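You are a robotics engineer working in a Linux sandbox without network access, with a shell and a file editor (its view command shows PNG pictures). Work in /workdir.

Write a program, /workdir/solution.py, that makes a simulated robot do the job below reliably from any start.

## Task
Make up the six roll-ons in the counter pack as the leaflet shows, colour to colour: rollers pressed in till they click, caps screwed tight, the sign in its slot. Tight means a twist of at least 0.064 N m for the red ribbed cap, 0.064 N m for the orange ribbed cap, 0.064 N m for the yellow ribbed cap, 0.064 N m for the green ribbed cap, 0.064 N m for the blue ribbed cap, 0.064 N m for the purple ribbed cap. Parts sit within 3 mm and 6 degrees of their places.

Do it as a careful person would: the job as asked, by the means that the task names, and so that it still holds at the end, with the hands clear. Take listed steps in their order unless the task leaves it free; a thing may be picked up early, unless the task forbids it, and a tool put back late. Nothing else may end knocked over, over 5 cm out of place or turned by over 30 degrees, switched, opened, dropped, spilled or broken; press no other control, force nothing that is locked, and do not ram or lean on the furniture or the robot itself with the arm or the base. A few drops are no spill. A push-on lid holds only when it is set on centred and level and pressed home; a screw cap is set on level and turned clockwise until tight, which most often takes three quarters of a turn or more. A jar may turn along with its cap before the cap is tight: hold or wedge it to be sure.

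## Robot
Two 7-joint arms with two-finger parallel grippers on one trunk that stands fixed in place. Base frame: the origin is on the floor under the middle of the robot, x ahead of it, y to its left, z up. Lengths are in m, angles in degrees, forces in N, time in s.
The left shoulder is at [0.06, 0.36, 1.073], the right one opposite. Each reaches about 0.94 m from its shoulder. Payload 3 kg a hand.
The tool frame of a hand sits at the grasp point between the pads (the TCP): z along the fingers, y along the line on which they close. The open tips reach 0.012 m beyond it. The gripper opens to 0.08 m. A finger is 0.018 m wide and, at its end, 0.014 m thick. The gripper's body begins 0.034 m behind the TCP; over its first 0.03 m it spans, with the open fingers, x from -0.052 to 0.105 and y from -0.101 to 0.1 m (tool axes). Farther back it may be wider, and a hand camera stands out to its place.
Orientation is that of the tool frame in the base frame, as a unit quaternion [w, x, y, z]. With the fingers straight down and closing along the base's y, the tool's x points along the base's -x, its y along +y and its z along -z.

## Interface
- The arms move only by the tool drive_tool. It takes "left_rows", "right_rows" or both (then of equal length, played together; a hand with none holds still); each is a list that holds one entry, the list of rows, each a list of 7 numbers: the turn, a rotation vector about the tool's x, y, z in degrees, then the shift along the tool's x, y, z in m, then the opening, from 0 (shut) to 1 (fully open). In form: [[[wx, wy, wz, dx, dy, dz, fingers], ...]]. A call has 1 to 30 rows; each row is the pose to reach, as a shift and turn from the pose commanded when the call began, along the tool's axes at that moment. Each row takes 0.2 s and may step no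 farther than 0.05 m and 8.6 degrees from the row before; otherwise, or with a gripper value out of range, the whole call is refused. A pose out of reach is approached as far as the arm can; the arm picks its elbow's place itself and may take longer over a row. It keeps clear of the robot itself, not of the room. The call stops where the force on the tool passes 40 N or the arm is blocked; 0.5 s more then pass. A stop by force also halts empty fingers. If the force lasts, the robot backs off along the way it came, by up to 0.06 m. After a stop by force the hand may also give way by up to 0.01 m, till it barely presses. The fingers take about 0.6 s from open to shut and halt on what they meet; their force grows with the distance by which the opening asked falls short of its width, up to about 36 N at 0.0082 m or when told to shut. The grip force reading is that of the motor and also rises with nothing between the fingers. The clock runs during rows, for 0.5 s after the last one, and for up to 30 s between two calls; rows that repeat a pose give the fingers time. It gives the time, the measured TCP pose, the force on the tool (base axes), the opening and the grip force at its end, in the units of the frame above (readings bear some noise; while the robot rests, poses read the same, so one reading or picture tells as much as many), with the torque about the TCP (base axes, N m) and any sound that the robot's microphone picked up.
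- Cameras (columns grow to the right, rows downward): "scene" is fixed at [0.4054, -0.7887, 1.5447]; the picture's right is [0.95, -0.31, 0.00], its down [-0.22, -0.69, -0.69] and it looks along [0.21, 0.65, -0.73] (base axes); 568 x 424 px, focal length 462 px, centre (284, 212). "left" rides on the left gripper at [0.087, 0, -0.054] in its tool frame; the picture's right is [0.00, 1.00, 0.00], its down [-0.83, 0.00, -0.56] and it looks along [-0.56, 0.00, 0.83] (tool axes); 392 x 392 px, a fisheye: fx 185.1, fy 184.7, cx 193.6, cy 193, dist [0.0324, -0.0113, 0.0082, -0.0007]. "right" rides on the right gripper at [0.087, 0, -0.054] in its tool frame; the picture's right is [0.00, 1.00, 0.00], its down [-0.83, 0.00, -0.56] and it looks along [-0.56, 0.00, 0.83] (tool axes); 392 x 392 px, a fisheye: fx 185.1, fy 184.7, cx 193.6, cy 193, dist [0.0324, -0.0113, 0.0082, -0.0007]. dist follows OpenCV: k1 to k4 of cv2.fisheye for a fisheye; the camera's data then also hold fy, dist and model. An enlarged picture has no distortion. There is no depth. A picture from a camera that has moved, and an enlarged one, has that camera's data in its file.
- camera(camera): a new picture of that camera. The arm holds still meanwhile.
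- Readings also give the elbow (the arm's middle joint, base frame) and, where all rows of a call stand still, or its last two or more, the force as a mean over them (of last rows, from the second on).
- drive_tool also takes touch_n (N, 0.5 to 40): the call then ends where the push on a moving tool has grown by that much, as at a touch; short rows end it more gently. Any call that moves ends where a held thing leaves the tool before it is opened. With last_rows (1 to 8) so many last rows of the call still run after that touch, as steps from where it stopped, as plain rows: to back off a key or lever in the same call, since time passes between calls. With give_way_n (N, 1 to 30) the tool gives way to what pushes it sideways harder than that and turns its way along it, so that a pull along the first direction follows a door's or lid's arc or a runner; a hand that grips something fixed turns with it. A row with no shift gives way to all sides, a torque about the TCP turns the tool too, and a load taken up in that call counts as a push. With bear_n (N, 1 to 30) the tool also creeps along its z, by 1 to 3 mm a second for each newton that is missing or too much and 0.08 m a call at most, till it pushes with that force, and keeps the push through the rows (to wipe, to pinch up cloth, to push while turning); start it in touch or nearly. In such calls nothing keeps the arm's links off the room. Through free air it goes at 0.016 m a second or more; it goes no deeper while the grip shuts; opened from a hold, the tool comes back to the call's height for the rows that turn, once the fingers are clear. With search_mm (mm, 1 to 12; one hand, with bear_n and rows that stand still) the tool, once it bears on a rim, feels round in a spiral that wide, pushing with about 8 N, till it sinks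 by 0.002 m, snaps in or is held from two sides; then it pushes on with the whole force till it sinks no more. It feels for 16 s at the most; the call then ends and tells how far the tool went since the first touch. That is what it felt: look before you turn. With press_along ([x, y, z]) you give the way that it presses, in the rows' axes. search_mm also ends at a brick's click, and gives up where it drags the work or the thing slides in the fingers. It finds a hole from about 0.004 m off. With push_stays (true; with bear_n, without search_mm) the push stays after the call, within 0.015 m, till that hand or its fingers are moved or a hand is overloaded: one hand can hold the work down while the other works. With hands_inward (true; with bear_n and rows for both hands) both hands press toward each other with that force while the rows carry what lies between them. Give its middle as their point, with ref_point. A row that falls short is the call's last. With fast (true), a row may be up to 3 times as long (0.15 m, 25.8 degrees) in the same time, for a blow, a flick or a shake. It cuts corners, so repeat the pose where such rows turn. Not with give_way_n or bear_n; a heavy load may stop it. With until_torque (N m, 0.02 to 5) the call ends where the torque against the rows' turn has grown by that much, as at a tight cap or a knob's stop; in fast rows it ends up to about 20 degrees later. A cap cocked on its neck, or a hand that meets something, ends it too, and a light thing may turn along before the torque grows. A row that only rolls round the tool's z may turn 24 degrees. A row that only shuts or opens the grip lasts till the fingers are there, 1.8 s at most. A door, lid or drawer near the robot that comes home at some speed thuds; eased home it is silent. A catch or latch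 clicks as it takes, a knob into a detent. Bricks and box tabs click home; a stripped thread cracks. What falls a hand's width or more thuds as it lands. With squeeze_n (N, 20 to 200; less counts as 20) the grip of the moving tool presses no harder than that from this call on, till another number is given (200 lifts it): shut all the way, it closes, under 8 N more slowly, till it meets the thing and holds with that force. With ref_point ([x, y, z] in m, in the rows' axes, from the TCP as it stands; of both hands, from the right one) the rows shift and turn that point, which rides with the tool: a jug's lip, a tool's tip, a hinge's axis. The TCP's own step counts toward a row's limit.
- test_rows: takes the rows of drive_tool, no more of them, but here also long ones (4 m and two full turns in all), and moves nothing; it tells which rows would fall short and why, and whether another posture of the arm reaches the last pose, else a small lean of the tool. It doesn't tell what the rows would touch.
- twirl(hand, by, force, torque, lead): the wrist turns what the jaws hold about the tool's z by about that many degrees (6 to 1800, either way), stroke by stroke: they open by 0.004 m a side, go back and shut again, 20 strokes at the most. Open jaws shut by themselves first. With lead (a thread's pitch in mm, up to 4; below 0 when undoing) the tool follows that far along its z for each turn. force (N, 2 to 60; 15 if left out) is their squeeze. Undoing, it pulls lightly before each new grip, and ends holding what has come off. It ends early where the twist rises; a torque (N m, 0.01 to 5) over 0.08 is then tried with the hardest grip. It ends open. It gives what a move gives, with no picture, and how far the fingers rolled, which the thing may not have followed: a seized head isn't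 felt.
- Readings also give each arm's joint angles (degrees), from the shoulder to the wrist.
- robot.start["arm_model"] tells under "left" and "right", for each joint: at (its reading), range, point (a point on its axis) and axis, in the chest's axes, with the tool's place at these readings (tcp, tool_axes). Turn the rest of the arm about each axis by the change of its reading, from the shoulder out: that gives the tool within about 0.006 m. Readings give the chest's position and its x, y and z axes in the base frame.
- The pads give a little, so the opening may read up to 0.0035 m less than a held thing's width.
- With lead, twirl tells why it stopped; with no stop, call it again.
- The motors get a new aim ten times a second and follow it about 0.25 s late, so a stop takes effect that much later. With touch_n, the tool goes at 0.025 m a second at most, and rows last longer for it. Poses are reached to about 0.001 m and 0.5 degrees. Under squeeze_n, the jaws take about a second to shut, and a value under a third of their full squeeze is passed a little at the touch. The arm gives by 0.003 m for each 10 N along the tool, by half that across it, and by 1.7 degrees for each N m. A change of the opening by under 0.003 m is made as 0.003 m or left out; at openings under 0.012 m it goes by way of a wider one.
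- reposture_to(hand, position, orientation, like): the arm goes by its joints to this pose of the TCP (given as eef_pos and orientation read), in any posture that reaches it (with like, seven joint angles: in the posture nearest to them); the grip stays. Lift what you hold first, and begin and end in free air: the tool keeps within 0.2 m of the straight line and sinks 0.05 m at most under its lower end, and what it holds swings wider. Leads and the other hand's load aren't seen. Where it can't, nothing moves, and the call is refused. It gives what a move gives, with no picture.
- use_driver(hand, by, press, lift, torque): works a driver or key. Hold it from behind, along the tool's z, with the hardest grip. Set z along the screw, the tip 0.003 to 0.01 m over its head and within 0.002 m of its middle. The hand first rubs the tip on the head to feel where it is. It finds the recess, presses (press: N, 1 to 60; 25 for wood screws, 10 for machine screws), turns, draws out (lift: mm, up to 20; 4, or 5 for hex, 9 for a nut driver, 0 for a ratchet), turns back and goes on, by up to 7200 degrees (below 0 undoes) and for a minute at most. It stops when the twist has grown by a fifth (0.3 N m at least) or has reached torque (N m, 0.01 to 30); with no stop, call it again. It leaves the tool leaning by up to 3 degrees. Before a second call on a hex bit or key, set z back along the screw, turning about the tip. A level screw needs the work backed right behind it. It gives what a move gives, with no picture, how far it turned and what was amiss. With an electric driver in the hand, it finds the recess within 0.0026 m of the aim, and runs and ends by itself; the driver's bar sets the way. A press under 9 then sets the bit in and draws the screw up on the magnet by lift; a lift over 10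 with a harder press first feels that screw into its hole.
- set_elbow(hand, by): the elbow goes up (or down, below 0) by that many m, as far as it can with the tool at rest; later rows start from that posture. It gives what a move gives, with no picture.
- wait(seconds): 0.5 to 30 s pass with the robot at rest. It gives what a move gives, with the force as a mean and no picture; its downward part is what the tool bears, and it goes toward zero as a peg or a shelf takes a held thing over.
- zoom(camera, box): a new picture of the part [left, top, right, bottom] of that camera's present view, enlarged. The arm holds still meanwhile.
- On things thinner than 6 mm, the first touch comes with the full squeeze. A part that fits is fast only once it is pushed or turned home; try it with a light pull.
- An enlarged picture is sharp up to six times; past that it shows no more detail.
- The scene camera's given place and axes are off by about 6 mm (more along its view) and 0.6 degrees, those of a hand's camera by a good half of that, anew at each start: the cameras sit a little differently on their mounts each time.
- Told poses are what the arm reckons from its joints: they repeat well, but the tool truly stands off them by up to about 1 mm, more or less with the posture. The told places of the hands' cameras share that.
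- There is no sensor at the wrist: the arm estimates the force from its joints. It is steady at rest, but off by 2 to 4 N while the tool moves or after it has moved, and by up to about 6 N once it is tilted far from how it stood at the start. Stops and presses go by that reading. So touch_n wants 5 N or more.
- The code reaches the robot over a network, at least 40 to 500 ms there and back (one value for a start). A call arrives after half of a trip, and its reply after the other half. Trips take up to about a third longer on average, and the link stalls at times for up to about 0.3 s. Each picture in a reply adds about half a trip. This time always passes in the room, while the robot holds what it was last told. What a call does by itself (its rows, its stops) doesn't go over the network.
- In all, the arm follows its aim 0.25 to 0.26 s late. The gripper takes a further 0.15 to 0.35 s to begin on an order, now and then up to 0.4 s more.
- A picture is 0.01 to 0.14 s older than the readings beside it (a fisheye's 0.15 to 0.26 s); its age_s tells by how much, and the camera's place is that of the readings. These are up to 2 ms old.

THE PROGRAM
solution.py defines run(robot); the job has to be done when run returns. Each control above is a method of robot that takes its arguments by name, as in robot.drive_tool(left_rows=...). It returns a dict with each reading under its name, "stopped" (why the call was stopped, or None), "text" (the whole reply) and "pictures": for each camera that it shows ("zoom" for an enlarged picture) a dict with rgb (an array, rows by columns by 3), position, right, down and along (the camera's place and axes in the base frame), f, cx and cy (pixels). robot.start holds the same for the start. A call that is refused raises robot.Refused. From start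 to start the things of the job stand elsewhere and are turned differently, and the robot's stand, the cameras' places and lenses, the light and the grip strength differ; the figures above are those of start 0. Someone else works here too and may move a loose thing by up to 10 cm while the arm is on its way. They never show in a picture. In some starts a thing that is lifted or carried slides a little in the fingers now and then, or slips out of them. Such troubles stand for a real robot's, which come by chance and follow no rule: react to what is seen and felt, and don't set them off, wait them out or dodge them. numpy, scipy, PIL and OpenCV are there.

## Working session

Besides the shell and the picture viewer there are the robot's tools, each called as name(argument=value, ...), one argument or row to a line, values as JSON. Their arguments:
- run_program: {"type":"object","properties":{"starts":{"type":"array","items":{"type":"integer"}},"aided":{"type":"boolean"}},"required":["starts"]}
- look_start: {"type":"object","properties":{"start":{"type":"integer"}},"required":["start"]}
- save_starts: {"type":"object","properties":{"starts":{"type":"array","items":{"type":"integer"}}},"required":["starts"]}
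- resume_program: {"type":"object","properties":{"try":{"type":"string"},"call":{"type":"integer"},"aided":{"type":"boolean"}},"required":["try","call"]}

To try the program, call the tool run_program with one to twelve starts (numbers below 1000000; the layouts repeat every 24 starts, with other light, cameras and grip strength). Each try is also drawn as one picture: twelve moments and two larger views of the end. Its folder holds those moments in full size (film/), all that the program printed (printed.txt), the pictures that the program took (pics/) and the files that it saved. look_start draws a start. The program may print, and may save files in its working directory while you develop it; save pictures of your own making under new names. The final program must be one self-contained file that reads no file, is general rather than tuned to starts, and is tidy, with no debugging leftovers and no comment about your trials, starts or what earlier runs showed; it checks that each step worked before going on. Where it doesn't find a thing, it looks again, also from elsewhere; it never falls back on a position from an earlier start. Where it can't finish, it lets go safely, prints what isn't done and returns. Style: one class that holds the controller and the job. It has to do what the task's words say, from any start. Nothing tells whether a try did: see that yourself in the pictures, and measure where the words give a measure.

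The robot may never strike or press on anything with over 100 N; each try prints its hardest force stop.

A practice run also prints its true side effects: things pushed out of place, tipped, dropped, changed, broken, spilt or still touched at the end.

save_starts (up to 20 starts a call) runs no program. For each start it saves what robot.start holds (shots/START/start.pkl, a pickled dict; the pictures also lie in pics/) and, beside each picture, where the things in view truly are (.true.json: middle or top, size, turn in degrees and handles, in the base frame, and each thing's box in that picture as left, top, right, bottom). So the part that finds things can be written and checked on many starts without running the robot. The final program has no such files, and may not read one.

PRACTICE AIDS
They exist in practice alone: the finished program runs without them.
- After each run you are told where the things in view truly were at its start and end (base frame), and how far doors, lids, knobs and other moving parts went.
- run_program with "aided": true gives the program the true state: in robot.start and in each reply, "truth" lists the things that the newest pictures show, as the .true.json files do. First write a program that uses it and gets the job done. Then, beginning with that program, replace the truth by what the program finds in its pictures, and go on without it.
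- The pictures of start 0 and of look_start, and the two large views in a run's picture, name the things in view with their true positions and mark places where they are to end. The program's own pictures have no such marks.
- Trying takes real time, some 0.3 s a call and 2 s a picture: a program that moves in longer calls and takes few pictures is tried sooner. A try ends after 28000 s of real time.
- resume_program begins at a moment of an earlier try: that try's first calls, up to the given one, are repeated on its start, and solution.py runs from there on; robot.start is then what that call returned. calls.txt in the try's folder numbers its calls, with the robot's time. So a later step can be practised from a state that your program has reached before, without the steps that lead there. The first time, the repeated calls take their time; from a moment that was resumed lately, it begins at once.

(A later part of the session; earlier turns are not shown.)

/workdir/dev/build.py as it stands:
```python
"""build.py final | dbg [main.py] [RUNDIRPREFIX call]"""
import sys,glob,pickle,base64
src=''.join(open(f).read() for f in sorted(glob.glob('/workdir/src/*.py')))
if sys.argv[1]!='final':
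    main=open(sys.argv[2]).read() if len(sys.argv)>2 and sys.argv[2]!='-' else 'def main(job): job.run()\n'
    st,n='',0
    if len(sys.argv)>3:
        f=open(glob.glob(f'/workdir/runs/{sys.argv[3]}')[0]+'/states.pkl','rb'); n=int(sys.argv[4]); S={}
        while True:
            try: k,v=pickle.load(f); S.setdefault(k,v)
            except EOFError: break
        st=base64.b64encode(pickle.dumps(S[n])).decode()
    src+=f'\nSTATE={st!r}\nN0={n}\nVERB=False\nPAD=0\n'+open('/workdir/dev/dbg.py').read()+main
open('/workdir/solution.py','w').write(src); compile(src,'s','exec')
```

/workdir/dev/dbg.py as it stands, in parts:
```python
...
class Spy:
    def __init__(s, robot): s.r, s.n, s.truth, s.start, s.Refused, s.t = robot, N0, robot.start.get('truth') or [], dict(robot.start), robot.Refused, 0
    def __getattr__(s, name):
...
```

```bash
cd /workdir && sed -n 381,731p src/4_job.py
```

```text
        self.travel(hand, shifted(pose, 0.012 * UP), linger=4)
        self.touch(hand, pose, 6)
        self.release(hand)
        room.parts.append(at_rest(in_room(pose, held), room))
        self.rise(hand, pose.place[2] + 0.04)

    def put_sign_back(self):
        home = self.held["left"].home
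        self.travel("left", at_least(home, 0.9))
        self.arrive("left", shifted(home, -0.025 * home.axes[:, 2]))
        self.touch("left", home)
        self.release("left", 6 * MM)
        self.rise("left", home.place[2] + 0.04)

    def free_hands(self):
        """Sets down what the hands hold and parks them."""
        for hand in sorted(SIDE, key=lambda hand: self.held[hand] is None):
            self.go(hand, self.aim[hand], linger=4)
            if self.held[hand]:
                self.put_sign_back() if self.held[hand].kind == "sign" else self.set_down(hand)
            self.park(hand)

    def drag(self, hold, shift, thickness):
        """Grips a loose thing where it is that thick and draws it along."""
        hand = hold.hand
        self.take_turn(hand)
        self.travel(hand, shifted(hold.pose, 0.045 * UP), hold.width, linger=4)
        if self.touch(hand, hold.pose, 8) > 4 * MM:
            raise RuntimeError("the fingers met something beside their hold")
        self.close_on(hand, Record(kind="hold"), thickness / MM - 4, thickness / MM + 3)
        try:
            self.go(hand, shifted(self.aim[hand], shift), 4 * MM, linger=4)
        finally:
            self.release(hand)
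        self.rise(hand, hold.pose.place[2] + 0.045)

    def wipe(self, hold, shift):
        """Presses the fingertips on a loose thing's top and draws it along."""
        hand = hold.hand
        self.take_turn(hand)
        self.travel(hand, hold.pose, hold.width, linger=4)
        if self.touch(hand, shifted(hold.pose, -0.013 * UP)) < MM:
            raise RuntimeError("the fingertips met nothing")
        pressing = shifted(self.pose(hand), -12 * GIVE * UP)
        self.drive(hand, route(hand, self.aim[hand], pressing, 2 * MM)
                   + route(hand, pressing, shifted(pressing, shift), 4 * MM) + [shifted(pressing, shift)] * 2)
        self.rise(hand, self.aim[hand].place[2] + 0.035)

    def slide_tray(self, side, shift):
        hold = tray_hold(self.room, side, shift)
        if hold is None:
            raise RuntimeError("there is no hold on the tray")
        self.tray_homes.setdefault(side, self.room.trays[side].place)
        self.drag(hold, shift, 2 * FITTINGS[side][0][1])
        self.survey()

    def return_trays(self):
        for side, home in self.tray_homes.items():
            for _ in range(3):
                tray = self.room.trays[side]
                points = obstacles(self.room, tray, *riders(self.room, side))
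                shifts = [share * (home - tray.place) for share in (1, 0.8, 0.6, 0.4)]
                shift = next((shift for shift in shifts if is_free(tray, TRAY_HALF, shift, points)), 0)
                if np.linalg.norm(shift) > 0.02:
                    self.slide_tray(side, shift)

    def pack_slide(self):
        """The hold and the shift that take the pack to where the hands work well on it, or None if it may stay.

        Once it is in use it is moved only if it must be.
        """
        pack = self.room.pack
        farthest = reach("left", placed(pack, np.vstack([HOLES, SLOT]))).max()
        is_free_to_turn = crowding(self.room, placed(pack, HOLES)) < 0.008
        if self.done and is_free_to_turn and farthest < UPRIGHT_REACH:
            return None
        shift = pack_shift(self.room)
        length = np.linalg.norm(shift)
        if length < (0.035 if is_free_to_turn and farthest < EASY_REACH + 0.008 else MM):
            return None
        shift = shift if self.done else shift / np.ceil(length / LONGEST_WIPE)
        hold = pack_hold(self.room, shift)
        return hold and (hold, shift)

    def bring_pack_near(self):
        start = self.room.pack
        for hold, shift in islice(iter(self.pack_slide, None), 7):
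            self.drag(hold, shift, 2 * SHAPES["bottle"].radius) if self.done else self.wipe(hold, shift)
            self.room.pack = level_pose(*(self.room.pack.place + shift)[:2], self.room.pack.yaw, PACK_TOP)
            self.room.pack = self.seek_pack(hold.hand)
        if self.room.pack is not start:
            self.survey()

    # The job

    def put_in(self, hand, hole):
        """Sets the held part into or onto its place in the pack."""
        held = self.held[hand]
        kind, entry = held.kind, ENTRY[held.kind]
        for _ in range(3):
            axes = self.hover(hand, lambda: setting(hand, held, hole, self.room)).axes
            goal = carrying(held, axes, seated(self.room.pack, kind, hole).centre + PROUD[kind] * UP)
            self.arrive(hand, shifted(goal, (entry + 5 * MM) * UP))
            proud = self.lower_in(hand, goal, entry)
            if proud < -6 * MM:
                self.forget("bottle", hole)
                raise RuntimeError(f"the {kind} met nothing at the {COLOURS[hole]} hole")
            if proud < entry / 2:
                self.release(hand)
                self.done.append((kind, hole))
                self.rise(hand, goal.place[2] + 0.03)
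                return
        raise RuntimeError(f"the {kind} does not go in")

    def lower_in(self, hand, goal, entry):
        """Lowers the held part by touch, feeling round if it meets a rim. Returns how far above the goal it stops."""
        spare = 8 * MM
        deepest = shifted(goal, -spare * UP)
        if self.touch(hand, deepest) > spare + entry / 2:
            self.bear(hand, 10, 2, search_mm=4, press_along=(-UP @ goal.axes).tolist())
            self.touch(hand, shifted(self.aim[hand], (deepest.place[2] - self.aim[hand].place[2]) * UP))
        return self.pose(hand).place[2] - goal.place[2]

    def over_hole(self, hand, hole, height):
        """The upright pose of the hand over a hole, at the yaw that it has."""
        return Record(place=placed(self.room.pack, HOLES[hole]) * (1 - UP) + height * UP,
                      axes=tool_axes(attitude(hand, self.aim[hand])[1]))

    def feel_top(self, hand, kind, hole):
        """Brings the shut fingertips down on a part in the pack. Returns how far it stands proud of its seat."""
        goal = self.over_hole(hand, hole, TOP[kind] + FINGERTIP)
        self.arrive(hand, at_least(goal, ABOVE_PARTS))
        self.grip(hand, 0)
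        self.touch(hand, shifted(goal, -6 * MM * UP), 6)
        proud = self.pose(hand).place[2] - goal.place[2]
        if proud < -3 * MM:
            self.forget(kind, hole)
            raise RuntimeError(f"there is no {kind} at the {COLOURS[hole]} hole")
        return proud

    def press_plug(self, hand, hole):
        """Presses a plug in till it clicks, or is felt to be home already."""
        for force in (25, 30):
            if "snap" in (self.bear(hand, force, 10).get("heard") or ""):
                return
        if self.feel_top(hand, "plug", hole) > 1.6 * MM:
            raise RuntimeError(f"the plug does not click into the {COLOURS[hole]} bottle")

    def twist_cap(self, hand, hole, force, proud):
        """One stroke on a cap. Returns whether it ran to its end.

        The press keeps the bottle from turning along, up to a twist that grows with it.
        """
        start = self.over_hole(hand, hole, SEAT["cap"] + TWIST_GRIP + proud)
        start.axes = tool_axes(easy_yaw(hand, start) + STROKE / 2)
        self.width[hand] = 0.037
        self.go(hand, Record(place=self.aim[hand].place, axes=start.axes))
        self.arrive(hand, start, 0.01)
        cap = Record(kind="cap", colour=hole, centre=TWIST_GRIP * UP, axis=-UP)
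        self.close_on(hand, cap, *OPENINGS["cap"]["direct"])
        start = self.aim[hand]
        try:
            return not self.bear(hand, force, 7, [Record(place=start.place, axes=start.axes @ turn("z", angle))
                                                  for angle in np.linspace(0, STROKE, 23)])["stopped"]
        finally:
            self.release(hand, 8 * MM)

    def screw_cap(self, hand, hole, proud):
        """Runs a cap down, and gives it a hard last stroke once it is felt to be on its seat."""
        self.rise(hand, ABOVE_PARTS)
        for force in (12, 15, 20, 20):
            for height in np.arange(np.clip(proud, MM, 6 * MM), 0.5 * MM, -2 * MM):
                self.twist_cap(hand, hole, force, height)
            self.rise(hand, ABOVE_PARTS)
            before, proud = proud, self.feel_top(hand, "cap", hole)
            self.rise(hand, ABOVE_PARTS)
            is_seated = proud < (2.2 if before - proud < 0.4 * MM else 1.2) * MM
            if is_seated and any(self.twist_cap(hand, hole, hard, max(proud, 0)) for hard in (30, 28, 26)):
                return
        raise RuntimeError(f"the {COLOURS[hole]} cap does not run down")

    def secure(self, kind, hole):
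        """Makes sure that a part is there, and presses or screws it home."""
        spot = placed(self.room.pack, HOLES[hole])
        hands = [hand for hand in SIDE if reach(hand, spot) < EASY_REACH + 0.012]
        hand = min(hands or ["left"], key=lambda hand: np.linalg.norm(self.aim[hand].place - spot))
        self.take_turn(hand)
        self.hover(hand, lambda: self.over_hole(hand, hole, TOP[kind]))
        proud = self.feel_top(hand, kind, hole)
        if kind == "plug":
            self.press_plug(hand, hole)
        elif kind == "cap":
            self.screw_cap(hand, hole, proud)
        self.fast.append((kind, hole))
        self.rise(hand, ABOVE_PARTS + 0.01)

    def make_room(self, parts, merit):
        """Moves a neighbour or a tray, if that gives a grasp with a better merit."""
        room, options = self.room, []
        for part in parts:
            hole = self.hole_for(part)
            for other in room.parts:
                if other is not part and part_distance(other, part.centre) < 0.04:
                    rest = Record(**{**vars(room), "parts": [one for one in room.parts if one is not other]})
                    after = best_grasp(part, hole, rest)
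                    for fetch in [grasp for hand in SIDE for grasp in grasps(hand, other, room, ["fetch"])[:1]]:
                        options += [(min(after.merit, fetch.merit), fetch, None)] if after else []
            index = [other is part for other in room.parts].index(True)
            for side, tray in room.trays.items():
                if box_distance(local(tray, part.centre)[:2], TRAY_HALF) < 0.12:
                    for shift in tray_shifts(room, side):
                        slid = after_slide(room, side, shift)
                        after = best_grasp(slid.parts[index], hole, slid)
                        options += [(after.merit - 1, side, shift)] if after else []
        gain, thing, shift = max(options, key=lambda option: option[0], default=(-np.inf, None, None))
        if gain <= merit + 0.5:
            return False
        if shift is not None:
            self.slide_tray(thing, shift)
            return True
        other = self.attempt(self.inspect, thing)
        fetch = grasps(thing.hand, other, self.room, ["fetch"])
        if fetch:
            self.attempt(self.pick, fetch[0])
            self.set_down(thing.hand)
        return True

    def advance(self, kind):
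        """Puts in the handiest part of a kind, or makes one handier."""
        parts = sorted((part for part in self.room.parts if part.kind == kind), key=lambda part: part.centre[0])
        if not parts:  # They may have dropped into their places, which secure() will tell.
            self.done += [(kind, hole) for hole in range(6) if (kind, hole) not in self.done]
            return
        grasp = None
        for fetch, part in product((False, True), parts):
            option = best_grasp(part, self.hole_for(part), self.room, fetch)
            if option and (grasp is None or option.merit > grasp.merit):
                grasp = option
            if grasp and grasp.merit > -1:
                break
        if (grasp is None or grasp.merit < -2.5) and self.make_room(parts, grasp.merit if grasp else -99):
            return
        if grasp is None:
            raise RuntimeError(f"there is no way to grasp a {kind}")
        part = self.attempt(self.inspect, grasp)
        grasp = best_grasp(part, self.hole_for(part), self.room)
        if grasp is None:
            return
        way = self.attempt(self.pick, grasp)
        if way == "fetch":
            self.set_down(grasp.hand)
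        else:
            self.put_in(self.hand_over(grasp.hand) if way == "hand over" else grasp.hand, self.hole_for(part))

    def take_sign(self):
        if self.room.sign is None:
            raise RuntimeError("the sign was not found")
        if sign_grasp(self.room) is None:
            for shift in tray_shifts(self.room, "left"):
                if sign_grasp(after_slide(self.room, "left", shift)):
                    self.slide_tray("left", shift)
                    return
        room, shots = self.room, []
        self.take_turn("left")
        along, facing = room.sign.axes.T[:2]
        views = [view for view in viewpoints("left", room.sign.place, (0.3,), (45, 60), obstacles(room))
                 if abs(view.back @ facing) > 0.5]
        for view in max(permutations(views, 2), key=lambda pair: (pair[0].back - pair[1].back) @ along, default=[]):
            self.travel("left", view.pose, FULL_OPENING, linger=8)
            shots.append(self.look("left", room.sign.place, 0.1))
        room.sign, quality = fit_sign(room.sign, shots, SIGN_PLAY)
        held = sign_grasp(room)
        if quality < 0.5 or held is None:
            raise RuntimeError("the sign is not where it can be taken")
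        back = -held.home.axes[:, 2]
        self.travel("left", shifted(held.home, 0.04 * back), 0.016)
        self.arrive("left", shifted(held.home, 0.035 * back))
        if self.touch("left", held.home) > 4 * MM:
            raise RuntimeError("the fingers met the sign's edge")
        self.close_on("left", held, 0.7, 5)
        self.go("left", shifted(held.home, 0.03 * back), 5 * MM)
        room.sign = None

    def slot_sign(self):
        """Feels for the slot with one corner, draws that to the slot's end, levels the sign and lowers it."""
        held = self.held["left"]

        def pose(along, across, depth, slant):
            return sign_setting(held, self.room.pack, along * MM, across * MM, depth * MM, slant)

        def enters(across, overlap):
            self.arrive("left", pose(-5, across, -5, SIGN_SLANT))
            if self.touch("left", pose(-5, across, 9, SIGN_SLANT), 5) > 4 * MM:
                return False
            self.go("left", pose(overlap, across, 9, SIGN_SLANT), 2 * MM)
            for slant in (8, 5, 2.5, 0):
                self.touch("left", pose(overlap, across, 9, slant))
            return self.touch("left", pose(overlap - 0.5, across, 24, 0)) < 7 * MM

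        for overlap in (2, 4):
            for across in (0, 0.7, -0.7, 1.4, -1.4):
                self.hover("left", lambda: pose(0, 0, -20, 0))
                if enters(across, overlap):
                    self.release("left", 6 * MM)
                    self.sign_in, self.room.sign = True, slotted_sign(self.room.pack)
                    self.rise("left", 0.92)
                    return
        raise RuntimeError("the sign does not go in")

    def advance_job(self):
        """Does the next step. Returns False if there is none."""
        loose = [entry for entry in self.done if entry not in self.fast]
        missing = [kind for kind in SHAPES for hole in range(6) if (kind, hole) not in self.done]
        if self.sign_in:
            return False
        if self.held["left"]:
            self.slot_sign()
        else:
            self.bring_pack_near()
            self.secure(*loose[0]) if loose else self.advance(missing[0]) if missing else self.take_sign()
        return True

    def undone(self):
        parts = [f"{COLOURS[hole]} {kind}" for kind in SHAPES for hole in range(6) if (kind, hole) not in self.fast]
        return parts + ["sign"] * (not self.sign_in or self.room.sign is None)

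    def run(self):
        while self.steps_left > 0:
            try:
                self.free_hands()
                self.survey()
                while self.steps_left > 0 and self.advance_job():
                    self.steps_left -= 1
                if self.sign_in:
                    self.survey()
                    self.return_trays()
                break
            except (RuntimeError, self.robot.Refused) as setback:
                print(f"Setback: {setback}.")
                self.steps_left -= 4
        for _ in range(3):
            try:
                self.free_hands()
                break
            except (RuntimeError, self.robot.Refused) as setback:
                print(f"Setback: {setback}.")
        print(f"Not done: {', '.join(self.undone())}." if self.undone() else "Done.")


def run(robot):
    Job(robot).run()
```

```bash
cd /workdir && sed -i 's/robot.Refused, 0$/robot.Refused, 0; s.last = {}/' dev/dbg.py && grep -n "s.last" dev/dbg.py | cut -c1-200 && python3 dev/build.py dbg - && python3 -m pyflakes solution.py 2>&1 | head; cat src/2_find.py
```

```text
12:    def __init__(s, robot): s.r, s.n, s.truth, s.start, s.Refused, s.t = robot, N0, robot.start.get('truth') or [], dict(robot.start), robot.Refused, 0; s.last = {}
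15:            r = getattr(s.r, name)(**k); s.n += 1; s.t = r.get('t', s.t); s.last = r
python3.13: No module named pyflakes


def border(half_x, half_y, step):
    """Points on the sides of a level rectangle."""
    xs, ys = (np.linspace(-half, half, 2 + int(2 * half / step)) for half in (half_x, half_y))
    return np.vstack([lattice(xs, [-half_y, half_y], [0]), lattice([-half_x, half_x], ys, [0])])


def find_furniture(shots):
    """The trays, the foot of the leaflet and the table's outline."""
    cloth = plan_view(shots, 0.745)[..., CLOTH]
    plan = cv2.GaussianBlur(np.dstack([cloth < 0.25, cloth > 0.25]).astype(np.float32), (0, 0), 1.5)
    inner, outer = (border(*(TRAY_HALF + margin), 0.02) for margin in (-0.003, 0.003))
    rim, layers = np.vstack([inner, outer]), np.repeat([0, 1], [len(inner), len(outer)])
    trays = {}
    for hand, side in SIDE.items():
        pose = match(plan, rim, layers, np.arange(0.56, 0.85, 0.006), side * np.arange(0.02, 0.6, 0.006),
                     np.arange(-30, 31, 3))[1]
        trays[hand] = level_pose(*pose, 0)
    foot = lattice([0.005], np.linspace(-0.2, 0.2, 21), [0])
    ends = lattice([0.02, 0.04, 0.06], [-1, 1], [0])
    inner = np.vstack([foot, ends * [1, LEAFLET_HALF - 0.01, 0]])
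    outer = np.vstack([foot - [0.01, 0, 0], ends * [1, LEAFLET_HALF + 0.01, 0]])
    pose = match(plan, np.vstack([inner, outer]), np.repeat([0, 1], len(inner)), np.arange(0.86, 1.03, 0.006),
                 np.arange(-0.3, 0.5, 0.008), np.arange(-30, 31, 3))[1]
    rows, columns = ((cloth > 0.5).mean(axis) > 0.2 for axis in (1, 0))
    front = PLAN_CORNER[0] + CELL * rows.argmax()
    sides = PLAN_CORNER[1] + CELL * np.flatnonzero(columns)[[0, -1]]
    return Record(trays=trays, leaflet=level_pose(*pose, TABLE), front=front, sides=sides)


def in_view(shot, points, sign=None):
    """Which points are in the picture, hidden neither by the fingers nor by the sign."""
    seen = lookup(shot, shot.labels, points, UNSEEN) != UNSEEN
    return seen if sign is None else seen & ~behind_sign(shot.eye, points, sign)


def behind_sign(eye, points, sign):
    eye, points = local(sign, eye), local(sign, points)
    crossing = eye + (points - eye) * (eye[1] / (eye[1] - points[..., 1:2] + 1e-9))
    return (eye[1] * points[..., 1] < 0) & (abs(crossing[..., ::2]) < SIGN_HALF[::2] + 2 * MM).all(-1)


def nudged(pose, x):
    """A pose after a shift and a small turn, both along its own axes."""
    return Record(place=pose.place + pose.axes @ x[:3],
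                  axes=pose.axes @ Rotation.from_rotvec(x[3:] / LEVER).as_matrix())


def fit_sign(sign, shots, free, tolerances=(4, 1.5, 0.5)):
    """Fits the sign to its dots and its outline; free holds the ways it can move as rows."""
    dots = SIGN_DOTS[:, None] + 7 * MM * circle(10)[:, [0, 2, 1]]
    edge = border(SIGN_HALF[0], SIGN_HALF[2], 0.012)[:, [0, 2, 1]]
    edge = edge[edge[:, 2] > -0.035]
    for tolerance in tolerances:
        marks = []
        for shot in shots:
            facing = unit(local(sign, shot.eye))[1]
            if abs(facing) > 0.12:
                face = np.array([-np.sign(facing), 1, 1]), np.array([0, np.sign(facing) * SIGN_HALF[1], 0])
                marks += [(shot, colour, dot * face[0] + face[1]) for colour, dot in enumerate(dots)]
                marks.append((shot, BLACK, edge - face[1] * (edge[:, 2:] > 0.055)))
        marks = [(shot, label, points[in_view(shot, placed(sign, points))]) for shot, label, points in marks]
        marks = [mark for mark in marks if len(mark[2])]
        if not marks:
            return sign, 0

        def gaps(x):
            pose = nudged(sign, x @ free)
            return np.concatenate([edge_gap(shot, label, placed(pose, points)) for shot, label, points in marks])

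        x = settle(gaps, np.zeros(len(free)), tolerance * MM)
        sign, misfit = nudged(sign, x @ free), abs(gaps(x))
    return sign, np.mean(misfit < MM)


def upright_sign(tray):
    foot = placed(tray, np.array([FITTINGS["left"][2][0], 0, 0.748]))
    return Record(place=foot + SIGN_HALF[2] * UP, axes=turn("z", heading(tray.axes[:, 0]) - 90))


def slotted_sign(pack):
    return Record(place=placed(pack, SLOT) + (SIGN_HALF[2] - SLOT_DEPTH) * UP, axes=pack.axes)


def find_sign(shots, upright):
    """The sign near an upright pose in its holder or its slot, where it can lean a little either way."""
    sign, quality = fit_sign(upright, shots, SIGN_PLAY)
    return sign if quality > 0.3 else None


def label_of(part):
    return WHITE if part.kind == "plug" else part.colour


def coverage(shots, label, points, sign):
    """Share of the sightings of each set of points that bear the label."""
    hits = total = 0
    for shot in shots:
        seen = in_view(shot, points, sign)
        hits = hits + (seen & (lookup(shot, shot.labels, points, UNSEEN) == label)).sum(-1)
        total = total + seen.sum(-1)
    return hits / np.maximum(total, points.shape[-2] * min(len(shots), 2) * 0.6)


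def is_capped(shots, room, hole):
    """Whether a cap shows where it belongs in the pack."""
    points = seated(room.pack, "cap", hole).centre + np.array([5, 8, 11])[:, None, None] * MM * UP + 4 * MM * circle(5)
    return coverage(shots, hole, points.reshape(-1, 3), room.sign) > 0.4


def fit_part(part, shots, sign=None, free=None, tolerances=(3, 1.2, 0.5)):
    """Fits a round part to its silhouettes and rates the fit from 0 to 1.

    The rows of free are the shifts and turns that it may make; left out, it may make any.
    """
    label, shape = label_of(part), SHAPES[part.kind]
    part, free = Record(**{**vars(part), "quality": 0}), np.eye(6) if free is None else free
    for tolerance in tolerances:
        views = [(shot, outline(part, shot.eye)) for shot in shots]
        views = [(shot, points[in_view(shot, points, sign)] - part.centre) for shot, points in views]
        views = [view for view in views if len(view[1]) > 5]
        if not views:
            return part

        def motion(x):
            return (x @ free)[:3], Rotation.from_rotvec((x @ free)[3:] / shape.half).as_matrix()

        def gaps(x):
            shift, tilt = motion(x)
            found = [edge_gap(shot, label, part.centre + shift + points @ tilt.T) for shot, points in views]
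            return np.concatenate(found + [0.02 * x, [(x @ free)[3:] @ part.axis]])

        x = settle(gaps, np.zeros(len(free)), tolerance * MM)
        misfit = gaps(x)[:-len(free) - 1]
        part.centre, part.axis = part.centre + motion(x)[0], motion(x)[1] @ part.axis
    part.quality = np.mean(1 / (1 + (misfit / MM) ** 2)) * coverage(shots, label, core(part), sign) ** 0.5
    return part


def flipped(part):
    return Record(**{**vars(part), "axis": -part.axis})


def at_rest(part, room):
    """The part lying or standing, whichever is nearer, on the table or tray beneath it."""
    upright, shape = abs(part.axis[2]) > 0.8, SHAPES[part.kind]
    axis = unit(part.axis * (UP if upright else 1 - UP))
    height = floor_under(room, part.centre) + (shape.half if upright else shape.radius)
    return Record(**{**vars(part), "centre": np.r_[part.centre[:2], height], "axis": axis})


def closed_end(cap, shots):
    """Positive if the cap's axis points to its closed end: the open one is darker than its rim."""
    vote, steps = 0, np.linspace(-10, 10, 41)
    for shot in shots:
        way = np.sign((shot.eye - cap.centre) @ cap.axis)
        end = cap.centre + way * SHAPES["cap"].half * cap.axis
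        facing = way * unit(shot.eye - end) @ cap.axis
        line = end + steps[:, None] * MM * unit(np.cross(shot.eye - end, cap.axis))
        if facing > 0.3 and np.isin(lookup(shot, shot.labels, line, UNSEEN), (cap.colour, BLACK)).mean() > 0.8:
            light = lookup(shot, shot.rgb.max(2), line, 0)
            rim = min(light[steps < -7].max(), light[steps > 7].max()) + 1.0
            vote += way * facing * np.clip(np.median(light[abs(steps) < 4]) / rim - 0.82, -0.2, 0.2)
    return vote


def fit_contrast(part, shots, sign):
    """Slides and turns a pale part on its floor till its outline lies on edges, and rates these from 0 to 1."""
    part, slopes = Record(**vars(part)), 0.6 * MM * np.eye(3)[:, None]
    for blur in (MM, 0.4 * MM):
        views = []
        for shot in shots:
            points = outline(part, shot.eye)
            points = points[in_view(shot, points, sign)]
            rays, outward = unit(points - shot.eye), (part_distance(part, points + slopes)
                                                      - part_distance(part, points - slopes)).T
            outward = unit(outward - (outward * rays).sum(1, keepdims=True) * rays + 1e-12)
            tones = cv2.GaussianBlur(np.log(shot.rgb.astype(np.float32) + 10), (0, 0), max(0.6 * blur * shot.scale, 0.7))
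            views += [(shot, tones, points - part.centre + [[[-blur]], [[blur]]] * outward)] * (len(points) > 5)

        def moved(x, points):
            return part.centre + [x[0], x[1], 0] + points @ turn("z", x[2] * 6 / MM).T

        def dullness(x):
            steps = np.vstack([np.zeros((1, 3))] + [np.subtract(*cv2.remap(
                tones, project(shot, moved(x, pairs))[0].astype(np.float32) - 0.5, None, cv2.INTER_LINEAR))
                for shot, tones, pairs in views])
            light = steps.mean(1)
            tint = np.linalg.norm(steps - light[:, None], axis=1)
            return -np.tanh(np.hypot(np.maximum(light, -light / 2), 4 * tint) / 0.3).mean()

        found = minimize(dullness, np.zeros(3), method="Nelder-Mead",
                         options={"initial_simplex": np.eye(4, 3, -1) * blur, "xatol": 0.05 * MM, "fatol": 1e-3})
        part.axis, part.centre = moved(found.x, part.axis) - moved(found.x, np.zeros(3)), moved(found.x, np.zeros(3))
        part.contrast = -found.fun
    return part


def refine_plug(plug, shots, room):
    """The plug's pose from edges, which its shaded side and its shiny ball also show."""
    starts = [plug] + [at_rest(Record(**{**vars(plug), "axis": axis}), room) for axis in circle(12)]
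    return max((fit_contrast(start, shots, room.sign) for start in starts), key=lambda fit: fit.contrast)


def showing(shots, point):
    return [shot for shot in shots if in_view(shot, point[None])[0]]


def find_near(kind, colour, point, shots, room):
    """The best pose of a loose part near a point, from a wide choice of attitudes."""
    part, shape, shots = Record(kind=kind, colour=colour), SHAPES[kind], showing(shots, point)
    axes = np.vstack([UP] + [unit(circle(count) + rise * UP) for count, rise in ((6, 1.7), (12, 0.45), (16, 0))])
    cores = np.array([shape.core[::2] @ frame_about(axis).T for axis in axes])
    for step in shape.half / np.array([2, 3, 6]):
        shifts = step * lattice(*[(-1, 0, 1)] * 3)
        points = point + shifts[:, None, None] + cores
        scores = coverage(shots, label_of(part), points, room.sign) + np.zeros(points.shape[:2])
        scores -= 50 * np.maximum(TABLE + MM - points[..., 2].min(-1), 0)
        shift, attitude = np.unravel_index(scores.argmax(), scores.shape)
        point = point + shifts[shift]
    part.centre, part.axis, part.quality = point, axes[attitude], 0
    if scores.max() < 0.45:
        return part
    starts = [part] if kind == "cap" else [part, flipped(part)]
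    loose = best([fit_part(start, shots, room.sign) for start in starts])
    others = {"bottle": [-loose.axis], "plug": [-loose.axis, *circle(4)], "cap": [UP, *circle(8)[:4]]}[kind]
    starts = [Record(**{**vars(loose), "axis": axis}) for axis in [loose.axis, *others] if axis[2] > -0.8]
    resting = best([fit_part(at_rest(start, room), shots, room.sign, np.eye(6)[[0, 1, 5]]) for start in starts])
    part = resting if resting.quality > (0.65 if kind == "plug" else 0.85) * loose.quality else loose
    part.vote = closed_end(part, shots) if kind == "cap" else 1
    return part if part.vote >= 0 else flipped(part)


def best(fits):
    return max(fits, key=lambda fit: fit.quality)


def on_table(points, room):
    """Which points lie low over the table or a tray, but neither on the pack nor on the leaflet."""
    leaflet, pack, (x, y, z) = local(room.leaflet, points), local(room.pack, points), points.T
    on_cloth = (x > room.front) & (x < 1.05) & (y > room.sides[0] + 0.01) & (y < room.sides[1] - 0.01)
    return ((on_cloth | (floor_under(room, points) > TABLE)) & (z < 0.785)
            & ((leaflet[:, 0] < 0) | (abs(leaflet[:, 1]) > LEAFLET_HALF + 0.005))
            & (abs(pack[:, :2]) > PACK_HALF[:2]).any(1))


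def find_parts(kind, colour, shots, room):
    """All that may be loose parts of a kind and colour."""
    label = label_of(Record(kind=kind, colour=colour))
    seeds = []
    for shot in shots:
        _, _, stats, middles = cv2.connectedComponentsWithStats((shot.labels == label).astype(np.uint8))
        area = stats[1:, cv2.CC_STAT_AREA] / (shot.scale * MM) ** 2
        middles = middles[1:][(area > 50) & (area < (700 if kind == "plug" else 3000))] + 0.5
        seeds += [on_level(shot, middles, height) for height in (0.749, 0.757, 0.766, 0.778)]
    seeds = np.vstack(seeds)
    seeds = seeds[on_table(seeds, room)]
    scores = coverage(shots, label, seeds[:, None] + circle(5) * SHAPES[kind].radius / 2, room.sign)
    parts = []
    for _ in range(16 if kind == "plug" else 5):
        if not len(seeds) or scores.max() < 0.45:
            break
        seed = seeds[scores.argmax()]
        part = find_near(kind, colour, seed, shots, room)
        scores[np.linalg.norm(seeds - seed, axis=1) < 0.012] = 0
        if part.quality > 0.3 and on_table(part.centre[None], room)[0]:
            scores[part_distance(part, seeds) < 3 * MM] = 0
            parts.append(part)
    return parts


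def find_loose(shots, room, wanted):
    """The likeliest loose parts, as many of each (kind, colour) as are wanted, no two in one place."""
    wanted, found = list(wanted), []
    candidates = [part for name in set(wanted) for part in find_parts(*name, shots, room)]

    def doubt(part):
        failures = sum(np.linalg.norm(pose.place - part.centre) < 0.025 for pose in room.failures)
        return 0.2 * failures - part.quality - 0.2 * (part.kind == "bottle")

    for part in sorted(candidates, key=doubt):
        if (part.kind, part.colour) in wanted and all(part_distance(other, part.centre) > 3 * MM for other in found):
            wanted.remove((part.kind, part.colour))
            found.append(part)
    return found
```

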